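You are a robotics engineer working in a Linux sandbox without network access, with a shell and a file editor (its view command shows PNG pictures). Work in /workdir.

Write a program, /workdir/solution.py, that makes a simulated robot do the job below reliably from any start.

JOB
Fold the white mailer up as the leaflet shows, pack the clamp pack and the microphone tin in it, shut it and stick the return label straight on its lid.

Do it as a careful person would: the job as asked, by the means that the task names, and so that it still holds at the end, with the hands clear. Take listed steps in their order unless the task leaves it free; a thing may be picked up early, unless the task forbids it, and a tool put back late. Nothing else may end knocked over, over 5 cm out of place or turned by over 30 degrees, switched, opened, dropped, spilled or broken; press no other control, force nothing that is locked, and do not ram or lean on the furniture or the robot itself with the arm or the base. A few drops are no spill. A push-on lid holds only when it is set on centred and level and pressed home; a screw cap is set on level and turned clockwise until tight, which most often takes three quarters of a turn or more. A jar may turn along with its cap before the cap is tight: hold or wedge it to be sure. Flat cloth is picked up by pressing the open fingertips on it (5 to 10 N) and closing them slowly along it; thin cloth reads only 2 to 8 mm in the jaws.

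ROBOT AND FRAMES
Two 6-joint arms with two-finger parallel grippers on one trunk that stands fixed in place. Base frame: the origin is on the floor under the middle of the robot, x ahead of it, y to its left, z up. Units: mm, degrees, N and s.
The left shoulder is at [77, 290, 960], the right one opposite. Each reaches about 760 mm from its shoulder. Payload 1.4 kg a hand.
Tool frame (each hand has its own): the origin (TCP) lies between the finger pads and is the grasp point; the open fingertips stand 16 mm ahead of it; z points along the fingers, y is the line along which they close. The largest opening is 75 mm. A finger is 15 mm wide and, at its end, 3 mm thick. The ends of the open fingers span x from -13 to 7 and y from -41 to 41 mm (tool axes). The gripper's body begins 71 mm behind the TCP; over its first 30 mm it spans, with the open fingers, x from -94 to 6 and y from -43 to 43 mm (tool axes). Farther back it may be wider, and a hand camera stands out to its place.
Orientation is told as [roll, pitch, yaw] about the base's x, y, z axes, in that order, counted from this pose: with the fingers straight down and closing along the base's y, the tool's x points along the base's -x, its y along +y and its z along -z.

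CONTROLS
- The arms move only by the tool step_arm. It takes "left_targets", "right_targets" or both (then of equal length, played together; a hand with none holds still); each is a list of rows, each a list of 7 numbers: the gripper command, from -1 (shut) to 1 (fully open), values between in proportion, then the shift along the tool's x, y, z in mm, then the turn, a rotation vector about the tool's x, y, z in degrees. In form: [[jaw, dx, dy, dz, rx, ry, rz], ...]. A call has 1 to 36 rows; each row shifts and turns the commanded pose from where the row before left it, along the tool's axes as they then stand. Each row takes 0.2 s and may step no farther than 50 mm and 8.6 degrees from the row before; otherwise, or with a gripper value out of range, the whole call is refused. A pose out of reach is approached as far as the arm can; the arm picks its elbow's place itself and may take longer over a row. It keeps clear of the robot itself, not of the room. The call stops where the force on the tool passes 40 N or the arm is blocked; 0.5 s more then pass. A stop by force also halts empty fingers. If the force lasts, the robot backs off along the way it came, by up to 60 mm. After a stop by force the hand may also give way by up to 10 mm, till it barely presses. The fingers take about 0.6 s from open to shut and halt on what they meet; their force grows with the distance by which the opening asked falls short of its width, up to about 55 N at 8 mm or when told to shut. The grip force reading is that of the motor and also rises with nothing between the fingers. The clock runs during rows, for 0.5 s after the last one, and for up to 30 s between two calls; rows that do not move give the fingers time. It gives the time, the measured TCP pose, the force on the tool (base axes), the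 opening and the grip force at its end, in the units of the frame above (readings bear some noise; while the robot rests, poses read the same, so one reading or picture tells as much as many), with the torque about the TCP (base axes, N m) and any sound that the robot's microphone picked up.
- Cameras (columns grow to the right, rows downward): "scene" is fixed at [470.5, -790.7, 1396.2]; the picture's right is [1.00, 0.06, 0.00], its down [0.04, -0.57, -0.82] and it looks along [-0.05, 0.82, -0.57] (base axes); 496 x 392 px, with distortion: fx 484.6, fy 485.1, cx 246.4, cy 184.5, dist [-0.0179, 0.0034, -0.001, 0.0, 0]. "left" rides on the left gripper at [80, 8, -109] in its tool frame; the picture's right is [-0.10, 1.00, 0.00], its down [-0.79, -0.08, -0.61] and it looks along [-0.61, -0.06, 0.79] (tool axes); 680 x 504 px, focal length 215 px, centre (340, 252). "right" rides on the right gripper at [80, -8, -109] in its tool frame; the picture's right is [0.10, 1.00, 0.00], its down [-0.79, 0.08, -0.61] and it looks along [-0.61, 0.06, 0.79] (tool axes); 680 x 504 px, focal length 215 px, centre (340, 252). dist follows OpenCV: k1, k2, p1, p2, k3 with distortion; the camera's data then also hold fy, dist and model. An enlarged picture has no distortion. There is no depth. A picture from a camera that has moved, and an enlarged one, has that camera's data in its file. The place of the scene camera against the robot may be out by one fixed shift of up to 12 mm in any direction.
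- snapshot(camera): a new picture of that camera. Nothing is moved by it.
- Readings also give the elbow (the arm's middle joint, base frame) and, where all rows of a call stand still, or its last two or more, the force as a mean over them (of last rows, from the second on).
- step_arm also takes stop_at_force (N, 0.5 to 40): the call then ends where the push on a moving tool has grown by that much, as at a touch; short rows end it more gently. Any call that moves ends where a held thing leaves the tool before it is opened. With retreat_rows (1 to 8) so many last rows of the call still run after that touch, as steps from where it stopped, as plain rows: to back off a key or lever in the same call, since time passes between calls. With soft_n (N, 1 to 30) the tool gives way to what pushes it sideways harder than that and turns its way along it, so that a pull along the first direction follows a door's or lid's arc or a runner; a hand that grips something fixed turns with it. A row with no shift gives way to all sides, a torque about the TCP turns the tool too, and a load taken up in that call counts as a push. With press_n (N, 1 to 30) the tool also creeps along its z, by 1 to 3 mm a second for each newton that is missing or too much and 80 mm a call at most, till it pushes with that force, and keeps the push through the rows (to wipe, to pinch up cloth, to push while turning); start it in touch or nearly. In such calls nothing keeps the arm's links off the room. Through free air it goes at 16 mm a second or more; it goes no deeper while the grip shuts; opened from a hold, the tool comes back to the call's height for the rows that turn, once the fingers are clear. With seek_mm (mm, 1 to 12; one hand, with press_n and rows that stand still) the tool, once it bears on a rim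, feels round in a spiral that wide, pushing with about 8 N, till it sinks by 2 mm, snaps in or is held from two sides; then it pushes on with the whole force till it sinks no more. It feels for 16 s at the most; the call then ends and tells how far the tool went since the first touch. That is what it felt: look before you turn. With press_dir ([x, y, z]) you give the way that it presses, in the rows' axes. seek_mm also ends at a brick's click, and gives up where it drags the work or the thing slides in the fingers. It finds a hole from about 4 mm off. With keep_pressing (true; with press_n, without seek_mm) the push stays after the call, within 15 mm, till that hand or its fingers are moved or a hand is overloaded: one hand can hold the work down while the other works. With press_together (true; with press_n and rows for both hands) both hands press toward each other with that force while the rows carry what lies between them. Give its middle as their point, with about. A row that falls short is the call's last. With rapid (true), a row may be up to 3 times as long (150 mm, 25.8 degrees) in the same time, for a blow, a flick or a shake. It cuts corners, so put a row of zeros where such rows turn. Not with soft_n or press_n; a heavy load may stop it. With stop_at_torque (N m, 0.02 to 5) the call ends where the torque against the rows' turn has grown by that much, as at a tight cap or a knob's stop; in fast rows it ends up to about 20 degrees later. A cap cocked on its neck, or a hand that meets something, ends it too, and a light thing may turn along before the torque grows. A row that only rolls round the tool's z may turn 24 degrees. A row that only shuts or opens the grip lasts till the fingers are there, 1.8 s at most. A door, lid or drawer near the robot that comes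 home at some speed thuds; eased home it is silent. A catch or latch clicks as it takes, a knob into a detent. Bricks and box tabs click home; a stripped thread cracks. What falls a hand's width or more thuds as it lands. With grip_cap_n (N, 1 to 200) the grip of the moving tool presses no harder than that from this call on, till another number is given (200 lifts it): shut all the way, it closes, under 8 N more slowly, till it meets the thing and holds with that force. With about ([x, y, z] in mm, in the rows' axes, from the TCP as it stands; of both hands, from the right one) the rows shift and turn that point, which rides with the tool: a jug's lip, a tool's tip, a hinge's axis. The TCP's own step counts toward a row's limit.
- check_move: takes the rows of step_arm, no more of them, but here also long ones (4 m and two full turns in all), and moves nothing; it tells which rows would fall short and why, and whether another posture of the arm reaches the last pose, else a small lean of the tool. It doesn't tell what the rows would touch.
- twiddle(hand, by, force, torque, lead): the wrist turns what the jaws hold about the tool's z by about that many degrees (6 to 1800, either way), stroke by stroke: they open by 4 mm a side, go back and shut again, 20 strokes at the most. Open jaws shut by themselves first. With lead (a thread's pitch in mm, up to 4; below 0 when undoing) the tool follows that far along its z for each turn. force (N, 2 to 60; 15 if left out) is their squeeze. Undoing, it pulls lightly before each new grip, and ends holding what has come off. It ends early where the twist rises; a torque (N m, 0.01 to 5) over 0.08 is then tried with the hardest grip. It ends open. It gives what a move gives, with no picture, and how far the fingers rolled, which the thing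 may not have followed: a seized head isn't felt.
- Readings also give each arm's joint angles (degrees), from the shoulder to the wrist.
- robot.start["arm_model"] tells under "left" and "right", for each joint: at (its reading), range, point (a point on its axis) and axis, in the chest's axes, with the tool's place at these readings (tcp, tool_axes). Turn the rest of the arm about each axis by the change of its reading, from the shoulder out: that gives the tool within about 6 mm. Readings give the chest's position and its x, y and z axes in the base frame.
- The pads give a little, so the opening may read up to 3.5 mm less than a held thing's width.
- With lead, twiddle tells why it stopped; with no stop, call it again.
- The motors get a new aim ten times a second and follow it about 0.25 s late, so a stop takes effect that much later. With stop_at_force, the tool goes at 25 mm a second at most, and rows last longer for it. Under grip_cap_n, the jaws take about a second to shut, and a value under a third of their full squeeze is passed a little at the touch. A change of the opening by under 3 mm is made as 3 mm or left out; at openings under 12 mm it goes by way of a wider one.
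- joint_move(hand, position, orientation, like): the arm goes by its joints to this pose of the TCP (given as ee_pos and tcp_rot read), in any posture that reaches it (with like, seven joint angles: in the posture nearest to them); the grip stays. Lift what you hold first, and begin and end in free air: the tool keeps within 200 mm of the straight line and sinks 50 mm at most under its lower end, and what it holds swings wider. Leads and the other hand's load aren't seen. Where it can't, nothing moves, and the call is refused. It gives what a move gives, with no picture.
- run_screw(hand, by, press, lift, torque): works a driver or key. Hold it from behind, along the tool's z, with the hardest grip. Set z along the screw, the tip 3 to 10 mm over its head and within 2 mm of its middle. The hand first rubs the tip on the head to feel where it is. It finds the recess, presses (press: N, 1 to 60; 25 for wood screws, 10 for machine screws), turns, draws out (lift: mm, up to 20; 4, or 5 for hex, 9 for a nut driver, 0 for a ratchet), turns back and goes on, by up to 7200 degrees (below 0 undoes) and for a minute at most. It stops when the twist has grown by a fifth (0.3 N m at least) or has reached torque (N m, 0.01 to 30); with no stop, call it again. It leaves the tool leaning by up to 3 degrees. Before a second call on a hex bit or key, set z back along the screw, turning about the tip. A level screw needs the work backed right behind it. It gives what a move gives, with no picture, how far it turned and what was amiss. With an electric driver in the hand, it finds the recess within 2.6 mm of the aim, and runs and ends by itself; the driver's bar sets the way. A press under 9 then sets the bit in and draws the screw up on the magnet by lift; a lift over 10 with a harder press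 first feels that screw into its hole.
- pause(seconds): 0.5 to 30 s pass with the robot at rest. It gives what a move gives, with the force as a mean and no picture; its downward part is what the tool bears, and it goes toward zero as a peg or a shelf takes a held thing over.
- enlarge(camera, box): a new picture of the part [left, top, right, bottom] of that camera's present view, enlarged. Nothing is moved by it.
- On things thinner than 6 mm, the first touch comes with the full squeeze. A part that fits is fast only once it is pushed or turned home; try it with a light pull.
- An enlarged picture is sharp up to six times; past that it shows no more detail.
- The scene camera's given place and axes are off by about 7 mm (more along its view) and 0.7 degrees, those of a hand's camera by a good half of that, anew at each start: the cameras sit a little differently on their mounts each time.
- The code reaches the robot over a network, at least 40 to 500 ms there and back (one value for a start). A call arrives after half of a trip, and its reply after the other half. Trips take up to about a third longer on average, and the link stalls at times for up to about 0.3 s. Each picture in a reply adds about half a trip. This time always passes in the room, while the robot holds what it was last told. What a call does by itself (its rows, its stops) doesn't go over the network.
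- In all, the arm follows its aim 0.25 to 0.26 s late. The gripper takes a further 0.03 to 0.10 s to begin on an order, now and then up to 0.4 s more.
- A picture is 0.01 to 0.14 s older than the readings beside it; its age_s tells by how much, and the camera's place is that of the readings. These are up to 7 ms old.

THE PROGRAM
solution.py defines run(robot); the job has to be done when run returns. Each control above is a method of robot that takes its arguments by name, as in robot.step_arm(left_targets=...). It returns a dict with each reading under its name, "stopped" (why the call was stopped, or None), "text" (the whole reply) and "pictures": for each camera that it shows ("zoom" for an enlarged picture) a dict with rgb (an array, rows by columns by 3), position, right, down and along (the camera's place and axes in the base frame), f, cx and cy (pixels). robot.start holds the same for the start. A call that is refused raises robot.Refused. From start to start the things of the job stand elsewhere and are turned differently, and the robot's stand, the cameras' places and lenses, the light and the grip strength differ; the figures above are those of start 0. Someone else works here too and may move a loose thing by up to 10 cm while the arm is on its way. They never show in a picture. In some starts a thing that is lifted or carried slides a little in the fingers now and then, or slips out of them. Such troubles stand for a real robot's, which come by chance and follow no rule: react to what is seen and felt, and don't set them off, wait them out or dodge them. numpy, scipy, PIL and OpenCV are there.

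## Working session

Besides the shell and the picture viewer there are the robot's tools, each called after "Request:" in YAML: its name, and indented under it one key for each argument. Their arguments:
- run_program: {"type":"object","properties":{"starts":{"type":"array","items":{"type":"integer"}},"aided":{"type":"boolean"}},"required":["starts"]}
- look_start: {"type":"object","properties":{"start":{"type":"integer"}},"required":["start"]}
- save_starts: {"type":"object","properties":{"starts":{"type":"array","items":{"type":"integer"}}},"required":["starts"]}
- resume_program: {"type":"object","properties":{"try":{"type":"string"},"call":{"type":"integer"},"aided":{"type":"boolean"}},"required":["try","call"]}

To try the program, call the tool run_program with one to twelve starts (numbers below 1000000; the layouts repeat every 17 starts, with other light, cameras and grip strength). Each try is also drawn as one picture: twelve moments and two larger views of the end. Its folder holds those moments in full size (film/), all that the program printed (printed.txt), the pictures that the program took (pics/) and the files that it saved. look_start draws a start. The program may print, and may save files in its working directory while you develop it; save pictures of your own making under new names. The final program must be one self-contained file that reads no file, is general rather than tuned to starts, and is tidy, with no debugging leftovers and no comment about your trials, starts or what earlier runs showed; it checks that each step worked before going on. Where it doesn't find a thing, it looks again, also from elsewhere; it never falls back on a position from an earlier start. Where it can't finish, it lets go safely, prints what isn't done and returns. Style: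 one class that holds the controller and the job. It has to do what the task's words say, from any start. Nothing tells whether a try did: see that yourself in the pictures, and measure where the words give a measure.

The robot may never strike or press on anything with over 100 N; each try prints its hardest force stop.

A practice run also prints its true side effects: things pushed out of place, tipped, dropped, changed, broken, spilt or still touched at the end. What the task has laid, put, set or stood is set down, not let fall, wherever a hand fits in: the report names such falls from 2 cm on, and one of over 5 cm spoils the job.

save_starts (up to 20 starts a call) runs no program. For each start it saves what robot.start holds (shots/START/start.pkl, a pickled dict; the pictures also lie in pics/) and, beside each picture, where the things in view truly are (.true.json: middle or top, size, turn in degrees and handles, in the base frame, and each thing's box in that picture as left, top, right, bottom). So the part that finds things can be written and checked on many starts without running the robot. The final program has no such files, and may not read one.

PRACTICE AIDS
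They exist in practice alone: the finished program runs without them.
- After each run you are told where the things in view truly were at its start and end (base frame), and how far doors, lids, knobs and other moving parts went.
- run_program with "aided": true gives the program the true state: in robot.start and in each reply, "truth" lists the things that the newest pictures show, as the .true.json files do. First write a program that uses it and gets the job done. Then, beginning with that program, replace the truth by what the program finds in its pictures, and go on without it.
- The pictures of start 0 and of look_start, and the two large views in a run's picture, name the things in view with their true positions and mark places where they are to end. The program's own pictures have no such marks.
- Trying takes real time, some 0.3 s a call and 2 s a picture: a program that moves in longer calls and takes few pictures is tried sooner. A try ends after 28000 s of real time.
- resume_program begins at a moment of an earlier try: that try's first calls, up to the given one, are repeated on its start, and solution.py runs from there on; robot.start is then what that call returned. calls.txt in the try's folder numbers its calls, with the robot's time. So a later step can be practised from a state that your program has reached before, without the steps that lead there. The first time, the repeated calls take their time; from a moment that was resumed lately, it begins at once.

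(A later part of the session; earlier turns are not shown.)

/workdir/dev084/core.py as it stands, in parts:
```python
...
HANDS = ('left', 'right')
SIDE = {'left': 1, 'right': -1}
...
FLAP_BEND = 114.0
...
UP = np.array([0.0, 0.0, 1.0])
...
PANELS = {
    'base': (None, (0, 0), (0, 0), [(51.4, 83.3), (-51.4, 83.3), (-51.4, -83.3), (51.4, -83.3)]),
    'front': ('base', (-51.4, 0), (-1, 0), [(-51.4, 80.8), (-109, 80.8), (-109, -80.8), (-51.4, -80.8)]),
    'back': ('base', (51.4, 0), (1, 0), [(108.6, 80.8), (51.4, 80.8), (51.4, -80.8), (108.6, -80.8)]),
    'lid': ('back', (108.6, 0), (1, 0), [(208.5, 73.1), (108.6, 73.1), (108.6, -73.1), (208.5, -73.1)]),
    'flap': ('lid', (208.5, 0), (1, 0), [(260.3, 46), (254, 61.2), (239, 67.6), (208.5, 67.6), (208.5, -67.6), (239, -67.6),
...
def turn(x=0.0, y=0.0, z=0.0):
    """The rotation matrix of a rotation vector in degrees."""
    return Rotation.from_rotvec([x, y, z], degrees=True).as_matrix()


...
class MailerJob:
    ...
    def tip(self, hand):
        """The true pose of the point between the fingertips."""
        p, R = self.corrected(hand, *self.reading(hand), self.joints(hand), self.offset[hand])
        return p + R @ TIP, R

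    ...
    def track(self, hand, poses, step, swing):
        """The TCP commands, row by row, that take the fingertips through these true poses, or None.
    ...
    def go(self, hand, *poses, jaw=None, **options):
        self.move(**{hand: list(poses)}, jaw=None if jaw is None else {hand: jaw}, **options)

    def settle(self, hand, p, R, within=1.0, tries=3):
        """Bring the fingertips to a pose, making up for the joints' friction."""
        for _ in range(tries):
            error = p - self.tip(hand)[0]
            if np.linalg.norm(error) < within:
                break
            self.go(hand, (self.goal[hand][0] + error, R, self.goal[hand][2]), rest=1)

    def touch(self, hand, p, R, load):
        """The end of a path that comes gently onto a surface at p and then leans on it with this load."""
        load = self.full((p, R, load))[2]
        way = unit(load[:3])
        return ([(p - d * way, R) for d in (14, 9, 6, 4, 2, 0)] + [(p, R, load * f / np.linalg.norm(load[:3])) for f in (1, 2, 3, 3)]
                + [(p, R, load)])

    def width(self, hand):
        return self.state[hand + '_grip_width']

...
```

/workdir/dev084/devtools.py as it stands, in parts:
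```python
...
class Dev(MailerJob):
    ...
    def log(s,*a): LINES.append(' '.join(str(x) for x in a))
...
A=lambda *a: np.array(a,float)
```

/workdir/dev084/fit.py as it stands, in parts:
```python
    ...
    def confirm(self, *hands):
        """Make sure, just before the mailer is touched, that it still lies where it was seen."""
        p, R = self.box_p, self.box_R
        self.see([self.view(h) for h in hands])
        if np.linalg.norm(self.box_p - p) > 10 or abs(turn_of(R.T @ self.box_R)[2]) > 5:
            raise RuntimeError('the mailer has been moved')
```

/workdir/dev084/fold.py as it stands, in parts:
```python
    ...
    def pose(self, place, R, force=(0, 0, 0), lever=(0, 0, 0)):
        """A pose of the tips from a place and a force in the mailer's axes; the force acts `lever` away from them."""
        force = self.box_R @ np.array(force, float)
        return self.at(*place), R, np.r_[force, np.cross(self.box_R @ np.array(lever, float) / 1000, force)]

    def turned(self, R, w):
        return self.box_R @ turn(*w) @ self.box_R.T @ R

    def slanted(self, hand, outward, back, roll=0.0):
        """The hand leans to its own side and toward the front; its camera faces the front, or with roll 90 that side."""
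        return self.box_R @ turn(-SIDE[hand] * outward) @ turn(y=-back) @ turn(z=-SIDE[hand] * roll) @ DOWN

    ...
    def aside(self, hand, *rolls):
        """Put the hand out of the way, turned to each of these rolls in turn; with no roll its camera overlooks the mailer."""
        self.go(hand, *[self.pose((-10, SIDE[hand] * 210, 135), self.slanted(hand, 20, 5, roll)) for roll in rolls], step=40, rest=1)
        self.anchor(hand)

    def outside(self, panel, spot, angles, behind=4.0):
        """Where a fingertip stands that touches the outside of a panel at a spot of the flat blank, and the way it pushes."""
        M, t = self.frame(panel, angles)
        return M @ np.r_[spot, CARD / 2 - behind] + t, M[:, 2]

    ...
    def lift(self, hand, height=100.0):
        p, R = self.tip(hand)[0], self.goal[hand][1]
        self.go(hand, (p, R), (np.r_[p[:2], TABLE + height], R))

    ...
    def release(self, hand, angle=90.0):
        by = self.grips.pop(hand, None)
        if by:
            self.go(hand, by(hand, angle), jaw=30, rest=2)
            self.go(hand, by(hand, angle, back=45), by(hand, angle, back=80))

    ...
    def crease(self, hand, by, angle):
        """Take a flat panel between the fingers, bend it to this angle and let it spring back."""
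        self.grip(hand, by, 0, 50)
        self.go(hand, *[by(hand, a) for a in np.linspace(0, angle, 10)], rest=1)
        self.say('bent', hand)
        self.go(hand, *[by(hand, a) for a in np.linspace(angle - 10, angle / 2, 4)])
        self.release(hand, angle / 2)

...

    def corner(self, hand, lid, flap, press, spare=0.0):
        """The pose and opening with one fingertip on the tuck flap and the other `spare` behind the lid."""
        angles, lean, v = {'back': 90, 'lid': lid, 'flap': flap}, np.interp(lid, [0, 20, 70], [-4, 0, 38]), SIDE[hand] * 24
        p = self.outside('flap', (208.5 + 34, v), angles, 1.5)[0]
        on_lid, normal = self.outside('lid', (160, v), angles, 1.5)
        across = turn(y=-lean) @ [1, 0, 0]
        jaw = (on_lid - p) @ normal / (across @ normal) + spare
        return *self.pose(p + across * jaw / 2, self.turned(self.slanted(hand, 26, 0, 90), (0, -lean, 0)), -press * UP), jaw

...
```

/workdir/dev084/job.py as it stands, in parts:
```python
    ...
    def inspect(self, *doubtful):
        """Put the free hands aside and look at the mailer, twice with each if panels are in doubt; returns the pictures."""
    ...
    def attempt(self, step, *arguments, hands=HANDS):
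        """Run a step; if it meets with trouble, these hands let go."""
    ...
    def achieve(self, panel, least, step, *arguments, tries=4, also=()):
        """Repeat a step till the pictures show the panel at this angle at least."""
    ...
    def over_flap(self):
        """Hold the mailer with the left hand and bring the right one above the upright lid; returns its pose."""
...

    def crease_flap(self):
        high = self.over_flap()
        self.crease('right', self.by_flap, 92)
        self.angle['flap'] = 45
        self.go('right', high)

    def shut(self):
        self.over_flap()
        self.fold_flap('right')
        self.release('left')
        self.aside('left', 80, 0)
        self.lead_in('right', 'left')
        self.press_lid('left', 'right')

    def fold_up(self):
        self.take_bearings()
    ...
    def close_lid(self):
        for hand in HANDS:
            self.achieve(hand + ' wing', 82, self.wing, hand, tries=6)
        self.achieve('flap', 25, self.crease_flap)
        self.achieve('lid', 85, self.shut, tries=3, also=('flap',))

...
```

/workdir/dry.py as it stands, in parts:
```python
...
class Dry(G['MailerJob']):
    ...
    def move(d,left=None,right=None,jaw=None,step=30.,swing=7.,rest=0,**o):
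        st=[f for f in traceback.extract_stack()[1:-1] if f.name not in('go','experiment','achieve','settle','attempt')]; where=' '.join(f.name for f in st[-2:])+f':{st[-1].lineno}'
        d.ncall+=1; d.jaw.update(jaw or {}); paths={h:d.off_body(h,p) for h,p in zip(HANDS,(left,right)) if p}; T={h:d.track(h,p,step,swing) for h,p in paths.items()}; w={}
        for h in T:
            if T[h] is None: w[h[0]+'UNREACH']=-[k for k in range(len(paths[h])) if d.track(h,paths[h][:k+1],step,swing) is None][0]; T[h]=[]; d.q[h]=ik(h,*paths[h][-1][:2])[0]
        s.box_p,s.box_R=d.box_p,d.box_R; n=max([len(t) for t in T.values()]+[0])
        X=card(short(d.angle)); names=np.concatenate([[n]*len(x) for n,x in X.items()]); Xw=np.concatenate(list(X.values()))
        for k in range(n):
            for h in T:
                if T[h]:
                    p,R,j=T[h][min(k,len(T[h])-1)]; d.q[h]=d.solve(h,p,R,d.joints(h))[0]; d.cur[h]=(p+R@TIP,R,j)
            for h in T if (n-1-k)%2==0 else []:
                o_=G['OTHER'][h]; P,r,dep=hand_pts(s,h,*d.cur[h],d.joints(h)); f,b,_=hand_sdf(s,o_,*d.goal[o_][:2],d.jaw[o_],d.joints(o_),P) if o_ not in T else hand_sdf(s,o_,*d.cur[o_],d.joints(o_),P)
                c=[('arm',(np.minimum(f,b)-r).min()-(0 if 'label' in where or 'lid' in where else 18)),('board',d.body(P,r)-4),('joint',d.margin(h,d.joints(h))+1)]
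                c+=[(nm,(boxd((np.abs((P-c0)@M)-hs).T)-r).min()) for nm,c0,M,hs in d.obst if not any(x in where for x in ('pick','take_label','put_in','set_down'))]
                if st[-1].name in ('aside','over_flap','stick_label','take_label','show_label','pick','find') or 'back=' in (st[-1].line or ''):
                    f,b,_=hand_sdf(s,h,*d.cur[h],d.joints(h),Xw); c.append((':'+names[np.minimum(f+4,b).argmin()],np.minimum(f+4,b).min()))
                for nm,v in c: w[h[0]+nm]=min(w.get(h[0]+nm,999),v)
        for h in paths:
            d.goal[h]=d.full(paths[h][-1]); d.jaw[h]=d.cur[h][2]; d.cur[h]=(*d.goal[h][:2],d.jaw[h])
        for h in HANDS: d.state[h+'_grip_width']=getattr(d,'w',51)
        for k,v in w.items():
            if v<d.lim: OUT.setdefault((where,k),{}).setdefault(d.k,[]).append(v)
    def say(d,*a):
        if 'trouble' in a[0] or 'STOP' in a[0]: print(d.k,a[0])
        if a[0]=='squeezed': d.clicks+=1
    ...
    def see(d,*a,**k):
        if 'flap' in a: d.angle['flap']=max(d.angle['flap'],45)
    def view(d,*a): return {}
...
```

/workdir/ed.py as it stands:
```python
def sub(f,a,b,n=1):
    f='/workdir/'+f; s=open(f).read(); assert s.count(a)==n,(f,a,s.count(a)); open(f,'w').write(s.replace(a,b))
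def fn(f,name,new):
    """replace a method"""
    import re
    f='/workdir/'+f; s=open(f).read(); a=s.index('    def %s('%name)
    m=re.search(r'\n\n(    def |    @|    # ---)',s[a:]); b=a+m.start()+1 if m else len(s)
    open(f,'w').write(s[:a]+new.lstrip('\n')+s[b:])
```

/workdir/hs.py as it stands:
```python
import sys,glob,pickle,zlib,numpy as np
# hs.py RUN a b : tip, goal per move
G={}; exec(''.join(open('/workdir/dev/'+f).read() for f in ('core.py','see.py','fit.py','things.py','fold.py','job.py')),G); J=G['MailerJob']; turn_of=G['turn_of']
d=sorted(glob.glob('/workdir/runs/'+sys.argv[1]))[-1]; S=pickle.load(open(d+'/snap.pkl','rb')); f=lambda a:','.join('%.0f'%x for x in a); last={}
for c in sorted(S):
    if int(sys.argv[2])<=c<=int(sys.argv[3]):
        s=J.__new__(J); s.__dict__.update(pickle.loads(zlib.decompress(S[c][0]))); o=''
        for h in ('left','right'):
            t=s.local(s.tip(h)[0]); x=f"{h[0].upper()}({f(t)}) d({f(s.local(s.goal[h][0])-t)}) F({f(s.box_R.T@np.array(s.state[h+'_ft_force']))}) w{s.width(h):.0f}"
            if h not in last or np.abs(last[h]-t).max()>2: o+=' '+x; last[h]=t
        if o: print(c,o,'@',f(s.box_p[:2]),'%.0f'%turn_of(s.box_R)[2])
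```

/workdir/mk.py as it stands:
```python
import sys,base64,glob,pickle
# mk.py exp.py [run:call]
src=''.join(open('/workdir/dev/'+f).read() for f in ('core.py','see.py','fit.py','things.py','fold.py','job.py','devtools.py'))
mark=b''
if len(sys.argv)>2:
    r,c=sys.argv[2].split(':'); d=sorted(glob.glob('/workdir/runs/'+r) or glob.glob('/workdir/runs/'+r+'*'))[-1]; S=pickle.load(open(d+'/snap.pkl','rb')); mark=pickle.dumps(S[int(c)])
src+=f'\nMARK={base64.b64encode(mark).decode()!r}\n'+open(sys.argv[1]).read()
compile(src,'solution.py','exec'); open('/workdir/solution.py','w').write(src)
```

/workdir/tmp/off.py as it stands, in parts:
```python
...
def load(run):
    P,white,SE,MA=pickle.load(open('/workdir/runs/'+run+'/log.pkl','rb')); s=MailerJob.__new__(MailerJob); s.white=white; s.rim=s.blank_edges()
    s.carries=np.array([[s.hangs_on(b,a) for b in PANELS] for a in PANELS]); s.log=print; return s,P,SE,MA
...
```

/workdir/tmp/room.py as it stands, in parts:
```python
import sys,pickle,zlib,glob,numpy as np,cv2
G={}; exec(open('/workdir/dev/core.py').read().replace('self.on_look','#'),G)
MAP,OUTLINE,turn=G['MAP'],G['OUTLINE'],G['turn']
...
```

```bash
cd /workdir
python3 - <<'E'
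from ed import *
s=open('/workdir/dev/fold.py').read()
a=s.index('    def corner(self'); 
s=s[:a]+'''    def wedge(self, hand, lid, flap, reach, press=2.0):
        """The pose and opening with one fingertip on the tuck flap and one on or over the lid, both `reach` from their crease."""
        angles, v = {'back': 90, 'lid': lid, 'flap': flap}, SIDE[hand] * 6
        front, back = (self.outside(panel, (208.5 + way * reach, v), angles, 1.5)[0] for panel, way in (('flap', 1), ('lid', -1)))
        lean, jaw = max(lid + flap / 2 - 90, -13), np.linalg.norm(back - front)
        middle = front + turn(y=-lean) @ [jaw / 2, 0, 0]
        return *self.pose(middle, self.turned(self.slanted(hand, 26, 0, 90), (0, -lean, 0)), -press * UP), jaw

    def press_flap(self, hand, other):
        """Press straight down on the tuck flap, which half shuts the lid without pushing the mailer along."""
        lid, flap = self.angle['lid'], self.angle['flap']
        p, R, _, jaw = self.wedge(hand, lid, flap, 32)
        self.go(hand, self.pose((30, SIDE[hand] * 120, 230), R), (p + 45 * UP, R), (p + 28 * UP, R), jaw=jaw, rest=1)
        self.settle(hand, p + 28 * UP, R, within=2, tries=2)
        self.confirm(other)
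        p1 = self.wedge(hand, lid, flap, 32)[0]
        self.go(hand, (self.goal[hand][0] + p1 - p - 26 * UP, R), step=10, rest=1)
        self.settle(hand, p1, R, within=2, tries=1)
        self.say('landed', hand)
        way = [(6, 13, 1.7), (13, 27, 3.3), (30, 19, 2.2)] * (lid < 12) + [(max(lid + 5, 46), 13, 1.8)]
        self.go(hand, *[self.wedge(hand, a, flap + more, 32, press) for a, more, press in way], step=10, rest=1)
        self.angle.update({'lid': way[-1][0], 'flap': flap + 13})
        self.say('down', hand)

    def lead_in(self, hand, other):
        """Pinch lid and flap into a wedge that is just sharp enough to pass inside the front wall, and lower it."""
        place, lag, reach = self.box_p, 0.0, 32.0
        for step in range(14):
            aim = self.angle['lid']
            self.see([self.view(other)], 'lid', 'flap', play=30)
            lid, flap = self.angle['lid'], self.angle['flap']
            half = np.radians(90 - flap / 2)
            if step:
                reach = (self.width(hand) / 2 - 1.5 * np.cos(half)) / np.sin(half)
            self.say('lid a=%.0f lag=%.0f' % (reach, lag), hand)
            if lid > 65 and flap > 98:
                return reach
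            if not 16 < reach < 50 or np.linalg.norm(self.box_p - place) > 40:
                break
            lag = np.clip(lag + 0.6 * (aim - lid), -8, 8)
            ahead = {'lid': 48 if flap < 108 else min(lid + 12, 69), 'flap': min(flap + 32, FLAP_BEND)}
            self.go(hand, *[self.wedge(hand, lid + lag + s * (ahead['lid'] - lid), flap + s * (ahead['flap'] - flap), reach)
                            for s in (0.33, 0.67, 1)], step=6, rest=2)
            self.angle.update(ahead)
        raise RuntimeError('the flap does not go into the mailer')

    def press_lid(self, hand, reach):
        """Let the flap go and press the lid home with the finger that is on it."""
        def on_lid(angle, lean, jaw, press):
            place = self.outside('lid', (208.5 - reach, SIDE[hand] * 6), {'back': 90, 'lid': angle}, 1.5)[0]
            R = self.turned(self.slanted(hand, 26, 0, 90), (0, -lean, 0))
            return *self.pose(place - turn(y=-lean) @ [jaw / 2, 0, 0], R, -press * UP), jaw

        lid = self.angle['lid']
        self.go(hand, on_lid(lid + 2, 28, 48, 3), on_lid(lid + 6, 20, 62, 3.5), step=4, swing=3, rest=1)
        self.say('let', hand)
        for press in (5, 10, 15):
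            self.go(hand, on_lid(90, 14, 62, press), step=5, rest=2)
            self.say('press', hand)
        self.lift(hand, 130)
        self.angle.update({'lid': 90, 'flap': 88})
'''
open('/workdir/dev/fold.py','w').write(s)
fn('dev/job.py','shut','''
    def shut(self):
        self.release('left')
        self.aside('left', 80, 0)
        self.aside('right', 80)
        self.see([self.view(h) for h in HANDS], 'lid', 'flap', play=12)
        self.press_flap('right', 'left')
        self.press_lid('right', self.lead_in('right', 'left'))
''')
E
cat > dev/e44.py <<'E'
def experiment(s):
    s.attempt(s.shut)
    s.inspect('lid','flap'); s.say('> lid')
E
cat > dev/e44d.py <<'E'
def experiment(s):
    s.box_p=A(388,42,740); s.box_R=np.eye(3)
    s.angle.update({k:90 for k in PANELS if k!='base'}); s.angle.update(lid=0,flap=45)
    for h in HANDS: s.aside(h,0)
    s.press_flap('right','left')
    for L,F in ((48,90),(48,114),(60,114),(69,114)): s.go('right',s.wedge('right',L,F,32)); s.angle.update(lid=L,flap=F)
    s.press_lid('right',32)
E
python3 dry.py 0 6 dev/e44d.py; python3 mk.py dev/e44.py 084_start137:507; cat lg.py
```

```text
0 ERR list index out of range ['go:299', 'move:27']
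press_flap:1221 rUNREACH 0:0
press_flap:1225 rUNREACH 0:0
press_flap:1226 rUNREACH 0:0
press_flap:1229 rUNREACH 0:0
import sys,glob,re
# lg.py RUN a b [width]: log lines between calls
d=sorted(glob.glob('/workdir/runs/'+sys.argv[1]) or glob.glob('/workdir/runs/'+sys.argv[1]+'*'))[-1]; a,b=int(sys.argv[2]),int(sys.argv[3]); c=0; w=int(sys.argv[4]) if len(sys.argv)>4 else 220
prev={}
for l in open(d+'/lines.txt'):
    m=re.match(r'[\s!]*(\d+) ',l); c=int(m.group(1)) if m else c
    if a<=c<=b:
        if '  see' not in l:
            def f(m):
                k,v=m.group(1),int(m.group(2)); same=abs(prev.get(k,0)-v)<=2; prev[k]=v if not same else prev.get(k,v)
                return '' if same else m.group(0)
            l=re.sub(r' (\w+)=(-?\d+)(?![\d/])',f,l)
        print(l.rstrip().replace('out of reach, approached as far as the arm can','short').replace('; the commanded pose is now the measured one','')[:w])
```

```bash
cd /workdir && cat > dev/e44d.py <<'E'
def experiment(s):
    s.box_R=np.eye(3)
    for x,y in ((388,42),(388,0),(360,0),(360,42),(410,0)):
      s.box_p=A(x,y,740)
      for h in HANDS:
        s.aside(h,0,80)
        o=''
        for side in (26,36,46):
          o+=f' | side {side}:'
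          for u,z in ((58,225),(58,180),(-26,112)):
            ok=[l for l in range(-30,20,3) if s.track(h,[s.pose((u,SIDE[h]*6,z),s.turned(s.slanted(h,side,0,90),(0,-l,0)))],40,8)]
            o+=f' {min(ok) if ok else None}'
        print(x,y,h,o)
E
python3 dry.py 0 -50 dev/e44d.py
```

```text
388 42 left  | side 26: -6 -12 -30 | side 36: -12 -18 -30 | side 46: -18 -24 -30
388 42 right  | side 26: 3 -6 -30 | side 36: -6 -15 -30 | side 46: -18 -24 -30
388 0 left  | side 26: -3 -9 -30 | side 36: -9 -18 -30 | side 46: -18 -24 -30
388 0 right  | side 26: -3 -9 -30 | side 36: -9 -18 -30 | side 46: -18 -24 -30
360 0 left  | side 26: -9 -15 -30 | side 36: -15 -21 -30 | side 46: -24 -30 -30
360 0 right  | side 26: -9 -15 -30 | side 36: -15 -21 -30 | side 46: -24 -30 -30
360 42 left  | side 26: -9 -15 -30 | side 36: -15 -24 -30 | side 46: -24 -30 -30
360 42 right  | side 26: -3 -12 -30 | side 36: -15 -21 -30 | side 46: -24 -30 -30
410 0 left  | side 26: 0 -6 -30 | side 36: -6 -12 -30 | side 46: -15 -21 -30
410 0 right  | side 26: 0 -6 -30 | side 36: -6 -12 -30 | side 46: -15 -21 -30
```

```bash
cd /workdir && python3 - <<'E'
from ed import *
sub('dev/fold.py',"lean, jaw = max(lid + flap / 2 - 90, -13), np.linalg.norm(back - front)","lean, jaw = max(lid + flap / 2 - 90, np.interp(lid, [8, 35], [2, -13])), np.linalg.norm(back - front)")
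sub('dev/fold.py',"self.turned(self.slanted(hand, 26, 0, 90), (0, -lean, 0))","self.turned(self.slanted(hand, 34, 0, 90), (0, -lean, 0))",2)
sub('dev/fold.py',"self.pose((30, SIDE[hand] * 120, 230), R), (p + 45 * UP, R), (p + 28 * UP, R)","self.pose((30, SIDE[hand] * 130, 210), R), (p + 34 * UP, R), (p + 28 * UP, R)")
E
cat > dev/e44d.py <<'E'
def experiment(s):
    s.box_p=A(388,42,740); s.box_R=np.eye(3)
    s.angle.update({k:90 for k in PANELS if k!='base'}); s.angle.update(lid=0,flap=45)
    for h in HANDS: s.aside(h,0)
    s.aside('right',80)
    s.press_flap('right','left')
    for L,F in ((48,90),(48,114),(60,114),(69,114)): s.go('right',s.wedge('right',L,F,32)); s.angle.update(lid=L,flap=F)
    s.press_lid('right',32)
E
python3 dry.py 0 6 dev/e44d.py; python3 mk.py dev/e44.py 084_start137:507
```

```text
0 ERR list index out of range ['go:299', 'move:27']
```

Request:
resume_program:
  try: "084_start137"
  call: 507
  aided: true

```text
start 137: the program ran to its end; ended at 934 s after 12 calls; force stops 0; side effects: ml box flap is still touched; picture: runs/085_start137/film.png
truly, at the start (base frame, mm): white mailer middle [376.0, 15.0, 741.0], turned -129.0 degrees; clamp pack middle [419.0, 340.0, 752.0], turned 113.0 degrees; white mailer inside top [379.0, 12.0, 743.0], turned -129.0 degrees; microphone tin middle [328.0, 309.0, 752.0], turned 109.0 degrees; return label middle [354.0, -299.0, 815.0], turned -92.0 degrees; white mailer right outer wall middle [305.0, -72.0, 741.0], turned to -0.0 degrees (shut 90.0, open 0.0); white mailer right front ear middle [250.0, -15.0, 741.0], turned to -0.0 degrees (shut 90.0, open 0.0); white mailer right wall top middle [285.0, -97.0, 741.0], turned to -0.0 degrees (shut 90.0,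 open 0.0); white mailer right inner wall middle [266.0, -121.0, 741.0], turned to -0.0 degrees (shut 90.0, open 0.0); white mailer left front ear middle [379.0, 144.0, 741.0], turned to -0.0 degrees (shut 90.0, open 0.0); white mailer right back ear middle [372.0, -114.0, 741.0], turned to 0.0 degrees (shut 90.0, open 0.0); white mailer front wall middle [314.0, 65.0, 741.0], turned to 0.0 degrees (shut 90.0, open 0.0); loan tray middle [373.0, 324.0, 744.0], turned 109.0 degrees; white mailer back wall middle [438.0, -36.0, 741.0], turned to -0.0 degrees (shut 90.0, open 0.0); white mailer left outer wall middle [446.0, 102.0, 741.0], turned to -0.0 degrees (shut 90.0, open 0.0); white mailer left wall top middle [466.0, 127.0, 741.0], turned to -0.0 degrees (shut 90.0, open 0.0)
truly, at the end (base frame, mm): white mailer middle [381.0, 64.0, 741.0], turned -86.0 degrees; clamp pack middle [379.0, 38.0, 751.0], turned 92.0 degrees; white mailer inside top [385.0, 64.0, 743.0], turned -86.0 degrees; microphone tin middle [385.0, 91.0, 751.0], turned 107.0 degrees; return label middle [354.0, -299.0, 815.0], turned -92.0 degrees; white mailer tuck flap middle [412.0, 66.0, 914.0], turned to 49.6 degrees (shut 90.0, open 0.0); white mailer lid middle [432.0, 67.0, 848.0], turned to 1.6 degrees (shut 90.0, open 0.0); white mailer right lid wing middle [416.0, -5.0, 848.0], turned to 92.2 degrees (shut 90.0, open 0.0); white mailer left lid wing middle [407.0, 137.0, 848.0], turned to 91.6 degrees (shut 90.0, open 0.0); loan tray middle [373.0, 324.0, 744.0], turned 109.0 degrees; white mailer right wall top middle [386.0, -16.0, 799.0], turned to 81.2 degrees (shut 90.0, open 0.0); white mailer left wall top middle [376.0, 144.0, 799.0], turned to 82.9 degrees (shut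 90.0, open 0.0); white mailer back wall middle [433.0, 68.0, 770.0], turned to 89.6 degrees (shut 90.0, open 0.0); white mailer right back ear middle [416.0, -14.0, 769.0], turned to 89.4 degrees (shut 90.0, open 0.0); white mailer left outer wall middle [376.0, 148.0, 770.0], turned to 89.5 degrees (shut 90.0, open 0.0); white mailer right inner wall middle [386.0, -12.0, 772.0], turned to 98.0 degrees (shut 90.0, open 0.0)
truly, parts that move: white mailer right outer wall turns from 90 (shut) to 0 (open) degrees: -0 at the start, -0 to 90.4 on the way, 89.6 at the end; white mailer right front ear turns from 90 (shut) to 0 (open) degrees: -0 at the start, -78.1 to 172 on the way, 89.4 at the end; white mailer right wall top turns from 90 (shut) to 0 (open) degrees: -0 at the start, -0 to 99.4 on the way, 81.2 at the end; white mailer right inner wall turns from 90 (shut) to 0 (open) degrees: -0 at the start, -0 to 101 on the way, 98 at the end; white mailer left front ear turns from 90 (shut) to 0 (open) degrees: -0 at the start, -78.1 to 172 on the way, 89.4 at the end; white mailer right back ear turns from 90 (shut) to 0 (open) degrees: 0 at the start, 0 to 170.1 on the way, 89.4 at the end; white mailer front wall turns from 90 (shut) to 0 (open) degrees: 0 at the start, 0 to 161 on the way, 90.1 at the end; white mailer back wall turns from 90 (shut) to 0 (open) degrees: -0 at the start, -0.2 to 90.1 on the way, 89.6 at the end
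```

```bash
cd /workdir; python3 lg.py 085 0 999 170
```

```text
513   see q0.35 moved 4 err 2,-1,-0 lid=-1 flap=44
517   see q0.40 moved 4 err 1,3,-0
519 landed R(63,-5,185) d(1,-2,4) r(1,-1,-0) F(4,3,1) w60 B=90 flap=50 RBe=89 Lo=90 Lt=83 Rt=81 Ri=98 Lw=92 Rw=92 |box 1,3,1 y-0 t0
ERR can't multiply sequence by non-int of type 'numpy.bool' ['attempt:1465', 'shut:1636', 'press_flap:1228']
```

```bash
cd /workdir && python3 - <<'E'
from ed import *
sub('dev/fold.py',"* (lid < 12) +","* int(lid < 12) +")
E
sed -i 's/s.aside(h,0)/s.aside(h,0)/' dev/e44d.py; sed -i "s/\[2:\])$/[-4:])/" dry.py; sed -i "s/st=\[f for f in traceback.extract_stack()\[1:-1\] if f.name not in('go','experiment',/st=[f for f in traceback.extract_stack()[1:-1] if f.name not in('go',/" dry.py;  python3 dry.py 0 6 dev/e44d.py; python3 mk.py dev/e44.py 084_start137:507
```

```text
(no output)
```

Request:
resume_program:
  try: "084_start137"
  call: 507
  aided: true

```text
start 137: the program ran to its end; ended at 973 s after 35 calls; force stops 0; side effects: none; picture: runs/086_start137/film.png
truly, at the start (base frame, mm): white mailer middle [376.0, 15.0, 741.0], turned -129.0 degrees; clamp pack middle [419.0, 340.0, 752.0], turned 113.0 degrees; white mailer inside top [379.0, 12.0, 743.0], turned -129.0 degrees; microphone tin middle [328.0, 309.0, 752.0], turned 109.0 degrees; return label middle [354.0, -299.0, 815.0], turned -92.0 degrees; white mailer right outer wall middle [305.0, -72.0, 741.0], turned to -0.0 degrees (shut 90.0, open 0.0); white mailer right front ear middle [250.0, -15.0, 741.0], turned to -0.0 degrees (shut 90.0, open 0.0); white mailer right wall top middle [285.0, -97.0, 741.0], turned to -0.0 degrees (shut 90.0, open 0.0); white mailer right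 inner wall middle [266.0, -121.0, 741.0], turned to -0.0 degrees (shut 90.0, open 0.0); white mailer left front ear middle [379.0, 144.0, 741.0], turned to -0.0 degrees (shut 90.0, open 0.0); white mailer right back ear middle [372.0, -114.0, 741.0], turned to 0.0 degrees (shut 90.0, open 0.0); white mailer front wall middle [314.0, 65.0, 741.0], turned to 0.0 degrees (shut 90.0, open 0.0); loan tray middle [373.0, 324.0, 744.0], turned 109.0 degrees; white mailer back wall middle [438.0, -36.0, 741.0], turned to -0.0 degrees (shut 90.0, open 0.0); white mailer left outer wall middle [446.0, 102.0, 741.0], turned to -0.0 degrees (shut 90.0, open 0.0); white mailer left wall top middle [466.0, 127.0, 741.0], turned to -0.0 degrees (shut 90.0, open 0.0)
truly, at the end (base frame, mm): white mailer middle [401.0, 61.0, 741.0], turned -80.0 degrees; clamp pack middle [400.0, 36.0, 751.0], turned 98.0 degrees; white mailer inside top [405.0, 62.0, 743.0], turned -80.0 degrees; microphone tin middle [400.0, 89.0, 751.0], turned 114.0 degrees; return label middle [354.0, -299.0, 815.0], turned -92.0 degrees; white mailer right lid wing middle [419.0, -8.0, 829.0], turned to 92.1 degrees (shut 90.0, open 0.0); white mailer left lid wing middle [394.0, 133.0, 829.0], turned to 91.6 degrees (shut 90.0, open 0.0); loan tray middle [373.0, 324.0, 744.0], turned 109.0 degrees; white mailer right wall top middle [415.0, -18.0, 799.0], turned to 81.2 degrees (shut 90.0, open 0.0); white mailer left wall top middle [387.0, 140.0, 799.0], turned to 82.9 degrees (shut 90.0, open 0.0); white mailer right outer wall middle [416.0, -21.0, 770.0], turned to 89.6 degrees (shut 90.0, open 0.0); white mailer left outer wall middle [386.0, 144.0, 770.0], turned to 89.6 degrees (shut 90.0, open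 0.0); white mailer right inner wall middle [414.0, -14.0, 772.0], turned to 98.0 degrees (shut 90.0, open 0.0); white mailer left inner wall middle [387.0, 137.0, 772.0], turned to 96.3 degrees (shut 90.0, open 0.0); white mailer left back ear middle [415.0, 145.0, 768.0], turned to 89.5 degrees (shut 90.0, open 0.0); white mailer right back ear middle [443.0, -13.0, 768.0], turned to 89.5 degrees (shut 90.0, open 0.0)
truly, parts that move: white mailer right outer wall turns from 90 (shut) to 0 (open) degrees: -0 at the start, -0 to 89.6 on the way, 89.6 at the end; white mailer right front ear turns from 90 (shut) to 0 (open) degrees: -0 at the start, -0 to -0 on the way, -0 at the end; white mailer right wall top turns from 90 (shut) to 0 (open) degrees: -0 at the start, -0 to 81.2 on the way, 81.2 at the end; white mailer right inner wall turns from 90 (shut) to 0 (open) degrees: -0 at the start, -0 to 98 on the way, 98 at the end; white mailer left front ear turns from 90 (shut) to 0 (open) degrees: -0 at the start, -0 to 89.4 on the way, 89.4 at the end; white mailer right back ear turns from 90 (shut) to 0 (open) degrees: 0 at the start, 0 to 89.5 on the way, 89.5 at the end; white mailer front wall turns from 90 (shut) to 0 (open) degrees: 0 at the start, 0 to 90.1 on the way, 90.1 at the end; white mailer back wall turns from 90 (shut) to 0 (open) degrees: -0 at the start, -0 to 91.3 on the way, 91.1 at the end
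trouble: the flap does not go into the mailer
```

```bash
cd /workdir; python3 lg.py 086 0 999 150
```

```text
513   see q0.32 moved 4 err 2,-1,-0 lid=-1 flap=44
517   see q0.39 moved 4 err 1,3,-1
519 landed R(62,-5,185) d(2,-3,5) r(0,-1,0) F(1,1,-1) w60 B=90 flap=51 RBe=89 Lo=90 Lt=83 Rt=81 Ri=98 Lw=92 Rw=92 |box 1,3,1 y-1 t0
520 down R(-21,-8,114) d(-3,2,2) r(1,1,0) F(1,-0,2) w57 F=90 lid=47 flap=61 Ro=90 |box 2,3,1 y-1 t0
521   see q0.40 moved 1 err 1,3,-0 lid=48/47 flap=61/61
521 lid a=32 R(-21,-8,114) d(-3,2,2) r(1,1,0) F(1,-0,2) w57 |box 1,3,1 y-0 t0
523   see q0.43 moved 1 err 0,2,-0 lid=63/62 flap=60/60
523 lid a=26 R(-32,-10,96) d(11,4,9) r(1,-3,0) F(3,2,1) w46 lid=62 |box 0,2,1 y-0 t0
525   see q0.41 moved 2 err 0,4,-0 lid=53/52 flap=57/57
525 lid a=22 lag=-8 R(-28,-9,112) d(12,4,5) r(2,-2,0) F(-3,-1,1) w40 lid=52 flap=57 |box 0,4,1 y-0 t0
   poor fit 0.20
528   see q0.39 moved 9 err -0,1,-1 lid=56/55 flap=55/55
528 lid a=18 R(-30,-10,112) d(7,4,10) r(1,-2,1) F(4,3,1) w33 lid=55 |box -0,1,1 y-1 t0
530   see q0.42 moved 7 err 1,3,-0 lid=55/54 flap=52/52
530 lid a=14 R(-28,-8,114) d(7,3,10) r(1,-2,0) F(3,2,2) w27 flap=52 |box 1,3,1 y-0 t0
530 trouble in shut: the flap does not go into the mailer L(-9,217,139) d(-0,0,-4) r(-0,0,1) F(-1,0,0) w31 R(-28,-8,114) d(7,3,10) r(1,-2,0) F(3,2,2) 
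542   see q0.27 moved 3 err -1,-4,0 lid=34/40 flap=47/49
542 > lid @409,46,6 lid=40 flap=49 LFe=89 LBe=90 Li=96 |box -1,-4,1 y0 t0
```

```bash
cd /workdir
python3 - <<'E'
from ed import *
sub('dev/core.py',"    def touch(self, hand, p, R, load):",'''    def guide(self, hand, poses):
        """Go from pose to pose, aiming beyond each by as much as the fingertips trailed at the last."""
        for p, *rest in poses:
            lag = np.clip(self.goal[hand][0] - self.tip(hand)[0], -18, 18)
            self.go(hand, (p + lag, *rest), step=7, rest=1)

    def touch(self, hand, p, R, load):''')
sub('dev/fold.py',"np.interp(lid, [8, 35], [2, -13])","np.interp(lid, [8, 30], [2, -20])")
fn('dev/fold.py','press_flap','''
    def land_on_flap(self, hand):
        """Set one fingertip on the tuck flap, with the other behind the lid."""
        p, R, _, jaw = self.wedge(hand, self.angle['lid'], self.angle['flap'], 33)
        self.go(hand, self.pose((30, SIDE[hand] * 130, 210), R), (p + 34 * UP, R), (p + 28 * UP, R), jaw=jaw, rest=1)
        self.settle(hand, p + 28 * UP, R, within=2, tries=2)
        self.confirm(*[h for h in HANDS if h not in self.grips])
        p = self.wedge(hand, self.angle['lid'], self.angle['flap'], 33)[0]
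        self.guide(hand, [(p + 10 * UP, R), (p, R)])
        self.say('landed', hand)

    def push_flap(self, hand):
        """Bend the creased flap of the upright lid as far as it has to go when the lid is shut."""
        self.land_on_flap(hand)
        start = self.angle['flap']
        for flap in np.linspace(start, 108, 5)[1:]:
            self.guide(hand, [self.wedge(hand, 3, flap, 33, (flap - start) / 14)])
            self.say('push', hand)
        self.go(hand, *[self.wedge(hand, 0, flap, 33, 0) for flap in (90, 70, 50)], step=12)
        self.lift(hand, 215)
        self.angle['flap'] = 54

    def press_flap(self, hand):
        """Press straight down on the tuck flap, which half shuts the lid without pushing the mailer along."""
        self.land_on_flap(hand)
        lid, flap = self.angle['lid'], self.angle['flap']
        way = [(6, 15, 1.7), (13, 30, 3.3), (30, 22, 2.2)] * int(lid < 12) + [(max(lid + 2, 38), 18, 1.9), (max(lid + 6, 44), 16, 1.8)]
        self.guide(hand, [self.wedge(hand, a, flap + more, 33, press) for a, more, press in way])
        self.angle.update({'lid': way[-1][0], 'flap': flap + 16})
        self.say('down', hand)
''')
fn('dev/fold.py','lead_in','''
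    def lead_in(self, hand, other):
        """Pinch lid and flap into a wedge that is just sharp enough to pass inside the front wall, and lower it."""
        place, reach = self.box_p, 33.0
        for step in range(12):
            self.see([self.view(other)], 'lid', 'flap', play=33)
            lid, flap = self.angle['lid'], self.angle['flap']
            half = np.radians(90 - flap / 2)
            if step:
                reach = (self.width(hand) / 2 - 1.5 * np.cos(half)) / np.sin(half)
            self.say('lid a=%.0f' % reach, hand)
            if lid > 65 and flap > 98:
                return reach
            if not 16 < reach < 50 or np.linalg.norm(self.box_p - place) > 40:
                break
            ahead = {'lid': min(lid + 3, 53) if flap < 108 else min(lid + 12, 69), 'flap': min(flap + 24, FLAP_BEND)}
            shift = self.tip(hand)[0] - self.wedge(hand, lid, flap, reach)[0]
            poses = [self.wedge(hand, lid + s * (ahead['lid'] - lid), flap + s * (ahead['flap'] - flap), reach) for s in (0.33, 0.67, 1)]
            self.guide(hand, [(p + shift, *rest) for p, *rest in poses])
            self.angle.update(ahead)
        raise RuntimeError('the flap does not go into the mailer')
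''')
sub('dev/job.py',"self.press_flap('right', 'left')","self.press_flap('right')")
fn('dev/job.py','crease_flap','''
    def crease_flap(self):
        high = self.over_flap()
        if self.angle['flap'] < 25:
            self.crease('right', self.by_flap, 92)
            self.angle['flap'] = 45
        else:
            self.push_flap('right')
        self.go('right', high)
''')
sub('dev/job.py',"self.achieve('flap', 25, self.crease_flap)","self.achieve('flap', 50, self.crease_flap, tries=5)")
E
cat > dev/e44.py <<'E'
def experiment(s):
    s.attempt(s.crease_flap); s.inspect('flap'); s.say('> flap')
    s.attempt(s.shut)
    s.inspect('lid','flap'); s.say('> lid')
E
cat > dev/e44d.py <<'E'
def experiment(s):
    s.box_p=A(388,42,740); s.box_R=np.eye(3)
    s.angle.update({k:90 for k in PANELS if k!='base'}); s.angle.update(lid=0,flap=45)
    for h in HANDS: s.aside(h,0)
    s.crease_flap(); s.release('left'); s.aside('left',80,0)
    s.aside('right',80)
    s.press_flap('right')
    for L,F in ((48,90),(48,114),(60,114),(69,114)): s.go('right',s.wedge('right',L,F,32)); s.angle.update(lid=L,flap=F)
    s.press_lid('right',32)
E
python3 dry.py 0 6 dev/e44d.py; python3 mk.py dev/e44.py 084_start137:507
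```

```text
crease_flap over_flap:1638 l:Lo 0:1
```

Request:
resume_program:
  try: "084_start137"
  call: 507
  aided: true

```text
start 137: the program ran to its end; ended at 1015 s after 62 calls; force stops 0; side effects: none; picture: runs/087_start137/film.png
truly, at the start (base frame, mm): white mailer middle [376.0, 15.0, 741.0], turned -129.0 degrees; clamp pack middle [419.0, 340.0, 752.0], turned 113.0 degrees; white mailer inside top [379.0, 12.0, 743.0], turned -129.0 degrees; microphone tin middle [328.0, 309.0, 752.0], turned 109.0 degrees; return label middle [354.0, -299.0, 815.0], turned -92.0 degrees; white mailer right outer wall middle [305.0, -72.0, 741.0], turned to -0.0 degrees (shut 90.0, open 0.0); white mailer right front ear middle [250.0, -15.0, 741.0], turned to -0.0 degrees (shut 90.0, open 0.0); white mailer right wall top middle [285.0, -97.0, 741.0], turned to -0.0 degrees (shut 90.0, open 0.0); white mailer right inner wall middle [266.0, -121.0, 741.0], turned to -0.0 degrees (shut 90.0, open 0.0); white mailer left front ear middle [379.0, 144.0, 741.0], turned to -0.0 degrees (shut 90.0, open 0.0); white mailer right back ear middle [372.0, -114.0, 741.0], turned to 0.0 degrees (shut 90.0, open 0.0); white mailer front wall middle [314.0, 65.0, 741.0], turned to 0.0 degrees (shut 90.0, open 0.0); loan tray middle [373.0, 324.0, 744.0], turned 109.0 degrees; white mailer back wall middle [438.0, -36.0, 741.0], turned to -0.0 degrees (shut 90.0, open 0.0); white mailer left outer wall middle [446.0, 102.0, 741.0], turned to -0.0 degrees (shut 90.0, open 0.0); white mailer left wall top middle [466.0, 127.0, 741.0], turned to -0.0 degrees (shut 90.0, open 0.0)
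truly, at the end (base frame, mm): white mailer middle [345.0, 55.0, 741.0], turned -92.0 degrees; clamp pack middle [343.0, 30.0, 751.0], turned 88.0 degrees; white mailer inside top [349.0, 55.0, 743.0], turned -92.0 degrees; microphone tin middle [354.0, 87.0, 751.0], turned 103.0 degrees; return label middle [354.0, -299.0, 815.0], turned -92.0 degrees; white mailer left lid wing middle [354.0, 126.0, 831.0], turned to 91.6 degrees (shut 90.0, open 0.0); white mailer right lid wing middle [349.0, -17.0, 831.0], turned to 92.1 degrees (shut 90.0, open 0.0); white mailer left wall top middle [348.0, 135.0, 799.0], turned to 82.9 degrees (shut 90.0, open 0.0); white mailer right wall top middle [342.0, -25.0, 799.0], turned to 81.2 degrees (shut 90.0, open 0.0); loan tray middle [373.0, 324.0, 744.0], turned 109.0 degrees; white mailer left outer wall middle [348.0, 138.0, 770.0], turned to 89.6 degrees (shut 90.0, open 0.0); white mailer right outer wall middle [342.0, -29.0, 770.0], turned to 89.6 degrees (shut 90.0, open 0.0); white mailer left front ear middle [319.0, 136.0, 769.0], turned to 89.4 degrees (shut 90.0, open 0.0); white mailer left inner wall middle [348.0, 131.0, 772.0], turned to 96.3 degrees (shut 90.0, open 0.0); white mailer right inner wall middle [342.0, -22.0, 772.0], turned to 98.0 degrees (shut 90.0, open 0.0); white mailer left back ear middle [376.0, 134.0, 768.0], turned to 89.5 degrees (shut 90.0, open 0.0)
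truly, parts that move: white mailer right outer wall turns from 90 (shut) to 0 (open) degrees: -0 at the start, -0 to 89.6 on the way, 89.6 at the end; white mailer right front ear turns from 90 (shut) to 0 (open) degrees: -0 at the start, -0 to 89.5 on the way, 89.5 at the end; white mailer right wall top turns from 90 (shut) to 0 (open) degrees: -0 at the start, -0 to 81.2 on the way, 81.2 at the end; white mailer right inner wall turns from 90 (shut) to 0 (open) degrees: -0 at the start, -0 to 98 on the way, 98 at the end; white mailer left front ear turns from 90 (shut) to 0 (open) degrees: -0 at the start, -0 to 89.5 on the way, 89.4 at the end; white mailer right back ear turns from 90 (shut) to 0 (open) degrees: 0 at the start, 0 to 89.5 on the way, 89.5 at the end; white mailer front wall turns from 90 (shut) to 0 (open) degrees: 0 at the start, 0 to 90.2 on the way, 90.1 at the end; white mailer back wall turns from 90 (shut) to 0 (open) degrees: -0 at the start, -0 to 91.4 on the way, 91.3 at the end
trouble: the flap does not go into the mailer
```

```bash
cd /workdir; python3 lg.py 087 0 999 150 | grep -v "  see"
```

```text
515 landed R(61,-6,183) d(0,-1,2) r(0,-0,0) F(4,2,1) w62 F=90 B=90 flap=50 LFe=89 Lo=90 Lt=83 Li=96 Ri=98 Lw=92 Rw=92 |box -1,-2,1 y-0 t0
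516 push R(51,-7,173) d(-5,0,4) r(0,-0,-0) F(5,2,2) w59 lid=7 flap=53 |box -1,-2,1 y-0 t0
517 push R(43,-7,170) d(-6,1,1) r(0,1,0) F(4,1,4) w54 lid=10 flap=59 |box -1,-2,1 y-0 t0
518 push R(40,-7,169) d(-10,3,-10) r(-1,2,1) F(3,1,7) w48 |box -1,-2,1 y-0 t0
519 push R(23,-8,146) d(3,4,-7) r(0,-0,1) F(-3,-4,7) w41 lid=18 flap=105 Rt=81 |box -1,-2,1 y-0 t0
   poor fit 0.20
527 > flap @388,48,-1 Ro=90 |box 0,-2,1 y0 t0
539 landed R(31,-3,156) d(2,-5,-11) r(-1,0,-0) F(-1,1,3) w48 lid=7 flap=93 RBe=90 |box -1,1,1 y-1 t0
544 down R(-10,-9,107) d(-16,-3,-8) r(-1,3,0) F(4,1,3) w39 lid=28 flap=134 |box -12,-3,1 y-3 t0
545 lid a=33 R(4,-1,107) d(-16,-3,-8) r(-1,3,0) F(4,1,3) w39 |box 1,4,1 y-1 t0
549 lid a=44 R(1,-2,100) d(-21,-7,-12) r(-2,4,1) F(4,1,4) w37 lid=36 RFe=90 |box 2,2,1 y-1 t0
553 lid a=50 R(-10,-1,88) d(-12,-6,-5) r(-1,2,1) F(2,1,1) w49 lid=49 flap=124 |box 2,3,1 y-1 t0
557 lid R(-11,-1,80) d(-4,0,-5) r(0,1,1) F(-1,-1,4) w55 flap=118 |box 2,3,1 y-1 t0
557 trouble in shut: the flap does not go into the mailer L(13,223,139) d(-1,1,-4) r(-0,0,1) F(-0,-1,-0) w31 R(-11,-1,80) d(-4,0,-5) r(0,1,1) F(-1,-1,
569 > lid @350,38,-5 lid=30 flap=82 LBe=90 |box 2,1,1 y-0 t0
```

```bash
cd /workdir && python3 lg.py 087 520 548 150 | grep "see"; cat show.py | head -30; python3 show.py 087_start137 520-537 lr 4
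```

```text
527   see q0.20 moved 1 err 0,-2,0 flap=106/103
533   see q0.34 moved 2 err 2,-1,-0 lid=5 flap=93
537   see q0.33 moved 3 err -1,1,-1
545   see q0.41 moved 15 err 1,4,-1 lid=29/28 flap=134/134
import sys,glob,pickle,cv2,numpy as np
# show.py run a-b[,c-d] [cams lrs] [cols]: montage of the logged pictures with calls in these ranges
d=sorted(glob.glob('/workdir/runs/'+sys.argv[1]) or glob.glob('/workdir/runs/'+sys.argv[1].strip('-')+'*'))[-1]
L=pickle.load(open(d+'/log.pkl','rb'))[0]; cams=sys.argv[3] if len(sys.argv)>3 else 'lrs'
rg=[[int(x) for x in r.split('-')] for r in sys.argv[2].split(',')]
sel=[i for i,p in enumerate(L) if any(r[0]<=p['call']<=r[-1] for r in rg) and p['cam'][0] in cams]
n=len(sel); cols=int(sys.argv[4]) if len(sys.argv)>4 else (3 if n<=9 else 4 if n<=16 else 5); w=min(520,1560//cols); h=int(w*0.75)
ims=[]
for i in sel:
    im=cv2.resize(cv2.imdecode(L[i]['pic']['jpg'],1),(w,h),interpolation=cv2.INTER_AREA); im=(255*(im/255.)**0.8).astype(np.uint8)
    cv2.putText(im,f"c{L[i]['call']} {L[i]['cam'][0]} {L[i]['tag'][-22:]}",(5,16),0,0.5,(0,255,0),2); ims.append(im)
while len(ims)%cols and n>cols: ims.append(np.zeros_like(ims[0]))
cv2.imwrite('/workdir/tmp/a.jpg',np.vstack([np.hstack(ims[k:k+cols]) for k in range(0,len(ims),cols)])); print(d,n)
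/workdir/runs/087_start137 7
```

View /workdir/tmp/a.jpg

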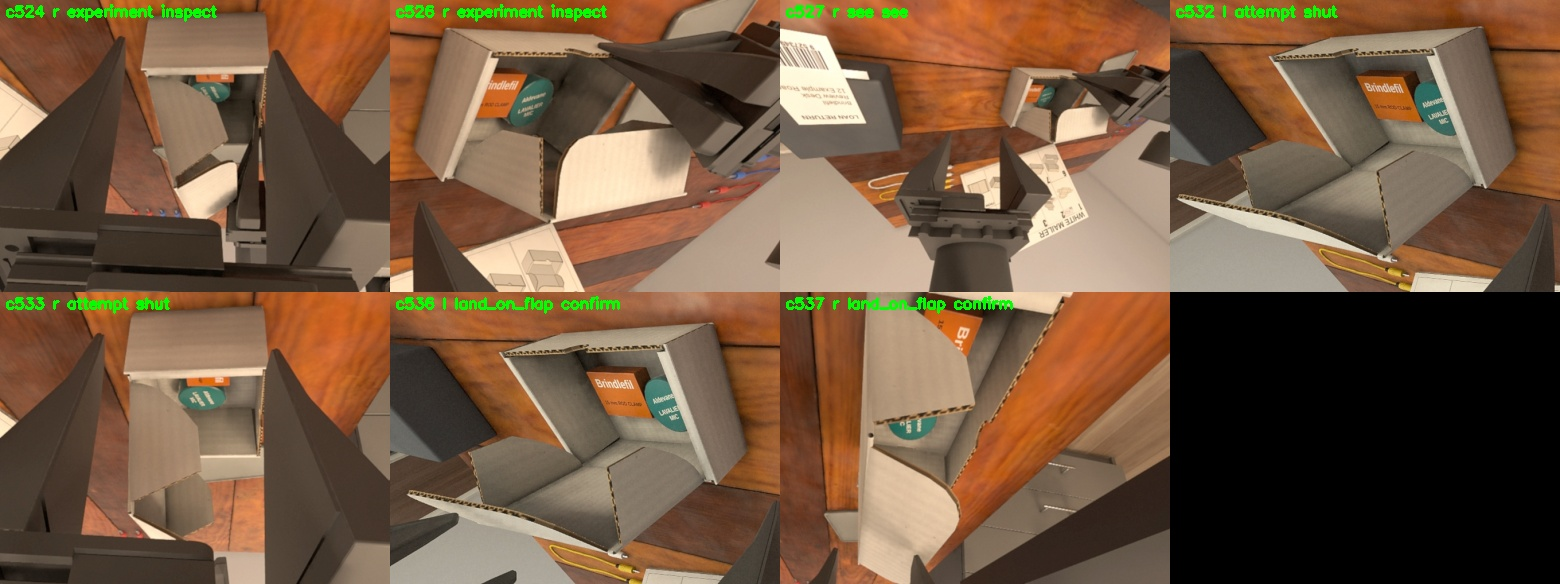

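```bash
cd /workdir && python3 - <<'E'
import pickle
for r in ('087_start137','084_start137','086_start137'):
    L=pickle.load(open(f'runs/{r}/log.pkl','rb'))[0]
    o=[]
    for p in L:
        if p['call']>500:
            T={t['name']:t for t in p['truth'] or []}
            o.append(f"{p['call']}:"+'/'.join(f"{T[k]['now']:.0f}" if k in T else '-' for k in ('white mailer lid','white mailer tuck flap')))
    print(r,' '.join(o))
E
python3 hs.py 087_start137 515 522 | cut -c1-200 | head -20
```

```text
087_start137 513:-1/45 524:17/103 526:17/103 527:17/103 532:-/- 533:-/- 536:5/60 537:5/60 545:28/134 549:36/136 553:49/124 557:50/118 563:30/82 565:30/82 567:-/- 569:-/-
084_start137 505:-1/- 507:-1/- 519:8/110 521:12/109 523:17/107 525:29/100 527:47/93 529:54/93 531:59/92 533:62/89 535:63/87 537:63/85 539:63/85 541:63/84 547:38/65 549:38/65 551:-/- 553:-/- 557:38/65 558:38/65 564:-/- 566:-/- 568:-/- 570:-/- 574:38/65 575:38/65 581:-/- 583:-/- 585:-/- 587:-/-
086_start137 512:-/- 513:-/- 517:-1/45 521:47/61 523:62/60 525:52/57 527:55/55 528:55/55 530:54/52 536:40/49 538:40/49 540:-/- 542:-/-
515  L(-54,37,40) d(3,4,-4) F(-2,-1,6) w2 R(61,-6,183) d(0,-1,2) F(4,2,1) w62 @ 389,48 -0
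516  R(51,-7,173) d(-5,0,4) F(5,2,2) w59 @ 389,48 -0
517  R(43,-7,170) d(-6,1,1) F(4,1,4) w54 @ 389,48 -0
518  R(40,-7,169) d(-10,3,-10) F(3,1,7) w48 @ 389,48 -0
519  R(23,-8,146) d(3,4,-7) F(-3,-4,7) w41 @ 389,48 -0
520  R(56,-4,184) d(2,-2,-2) F(-3,-1,0) w62 @ 389,48 -0
521  R(56,-3,217) d(0,-1,-2) F(-8,-5,-4) w62 @ 389,48 -0
522  R(41,-127,220) d(0,-1,5) F(-1,0,-1) w62 @ 389,48 -0
```

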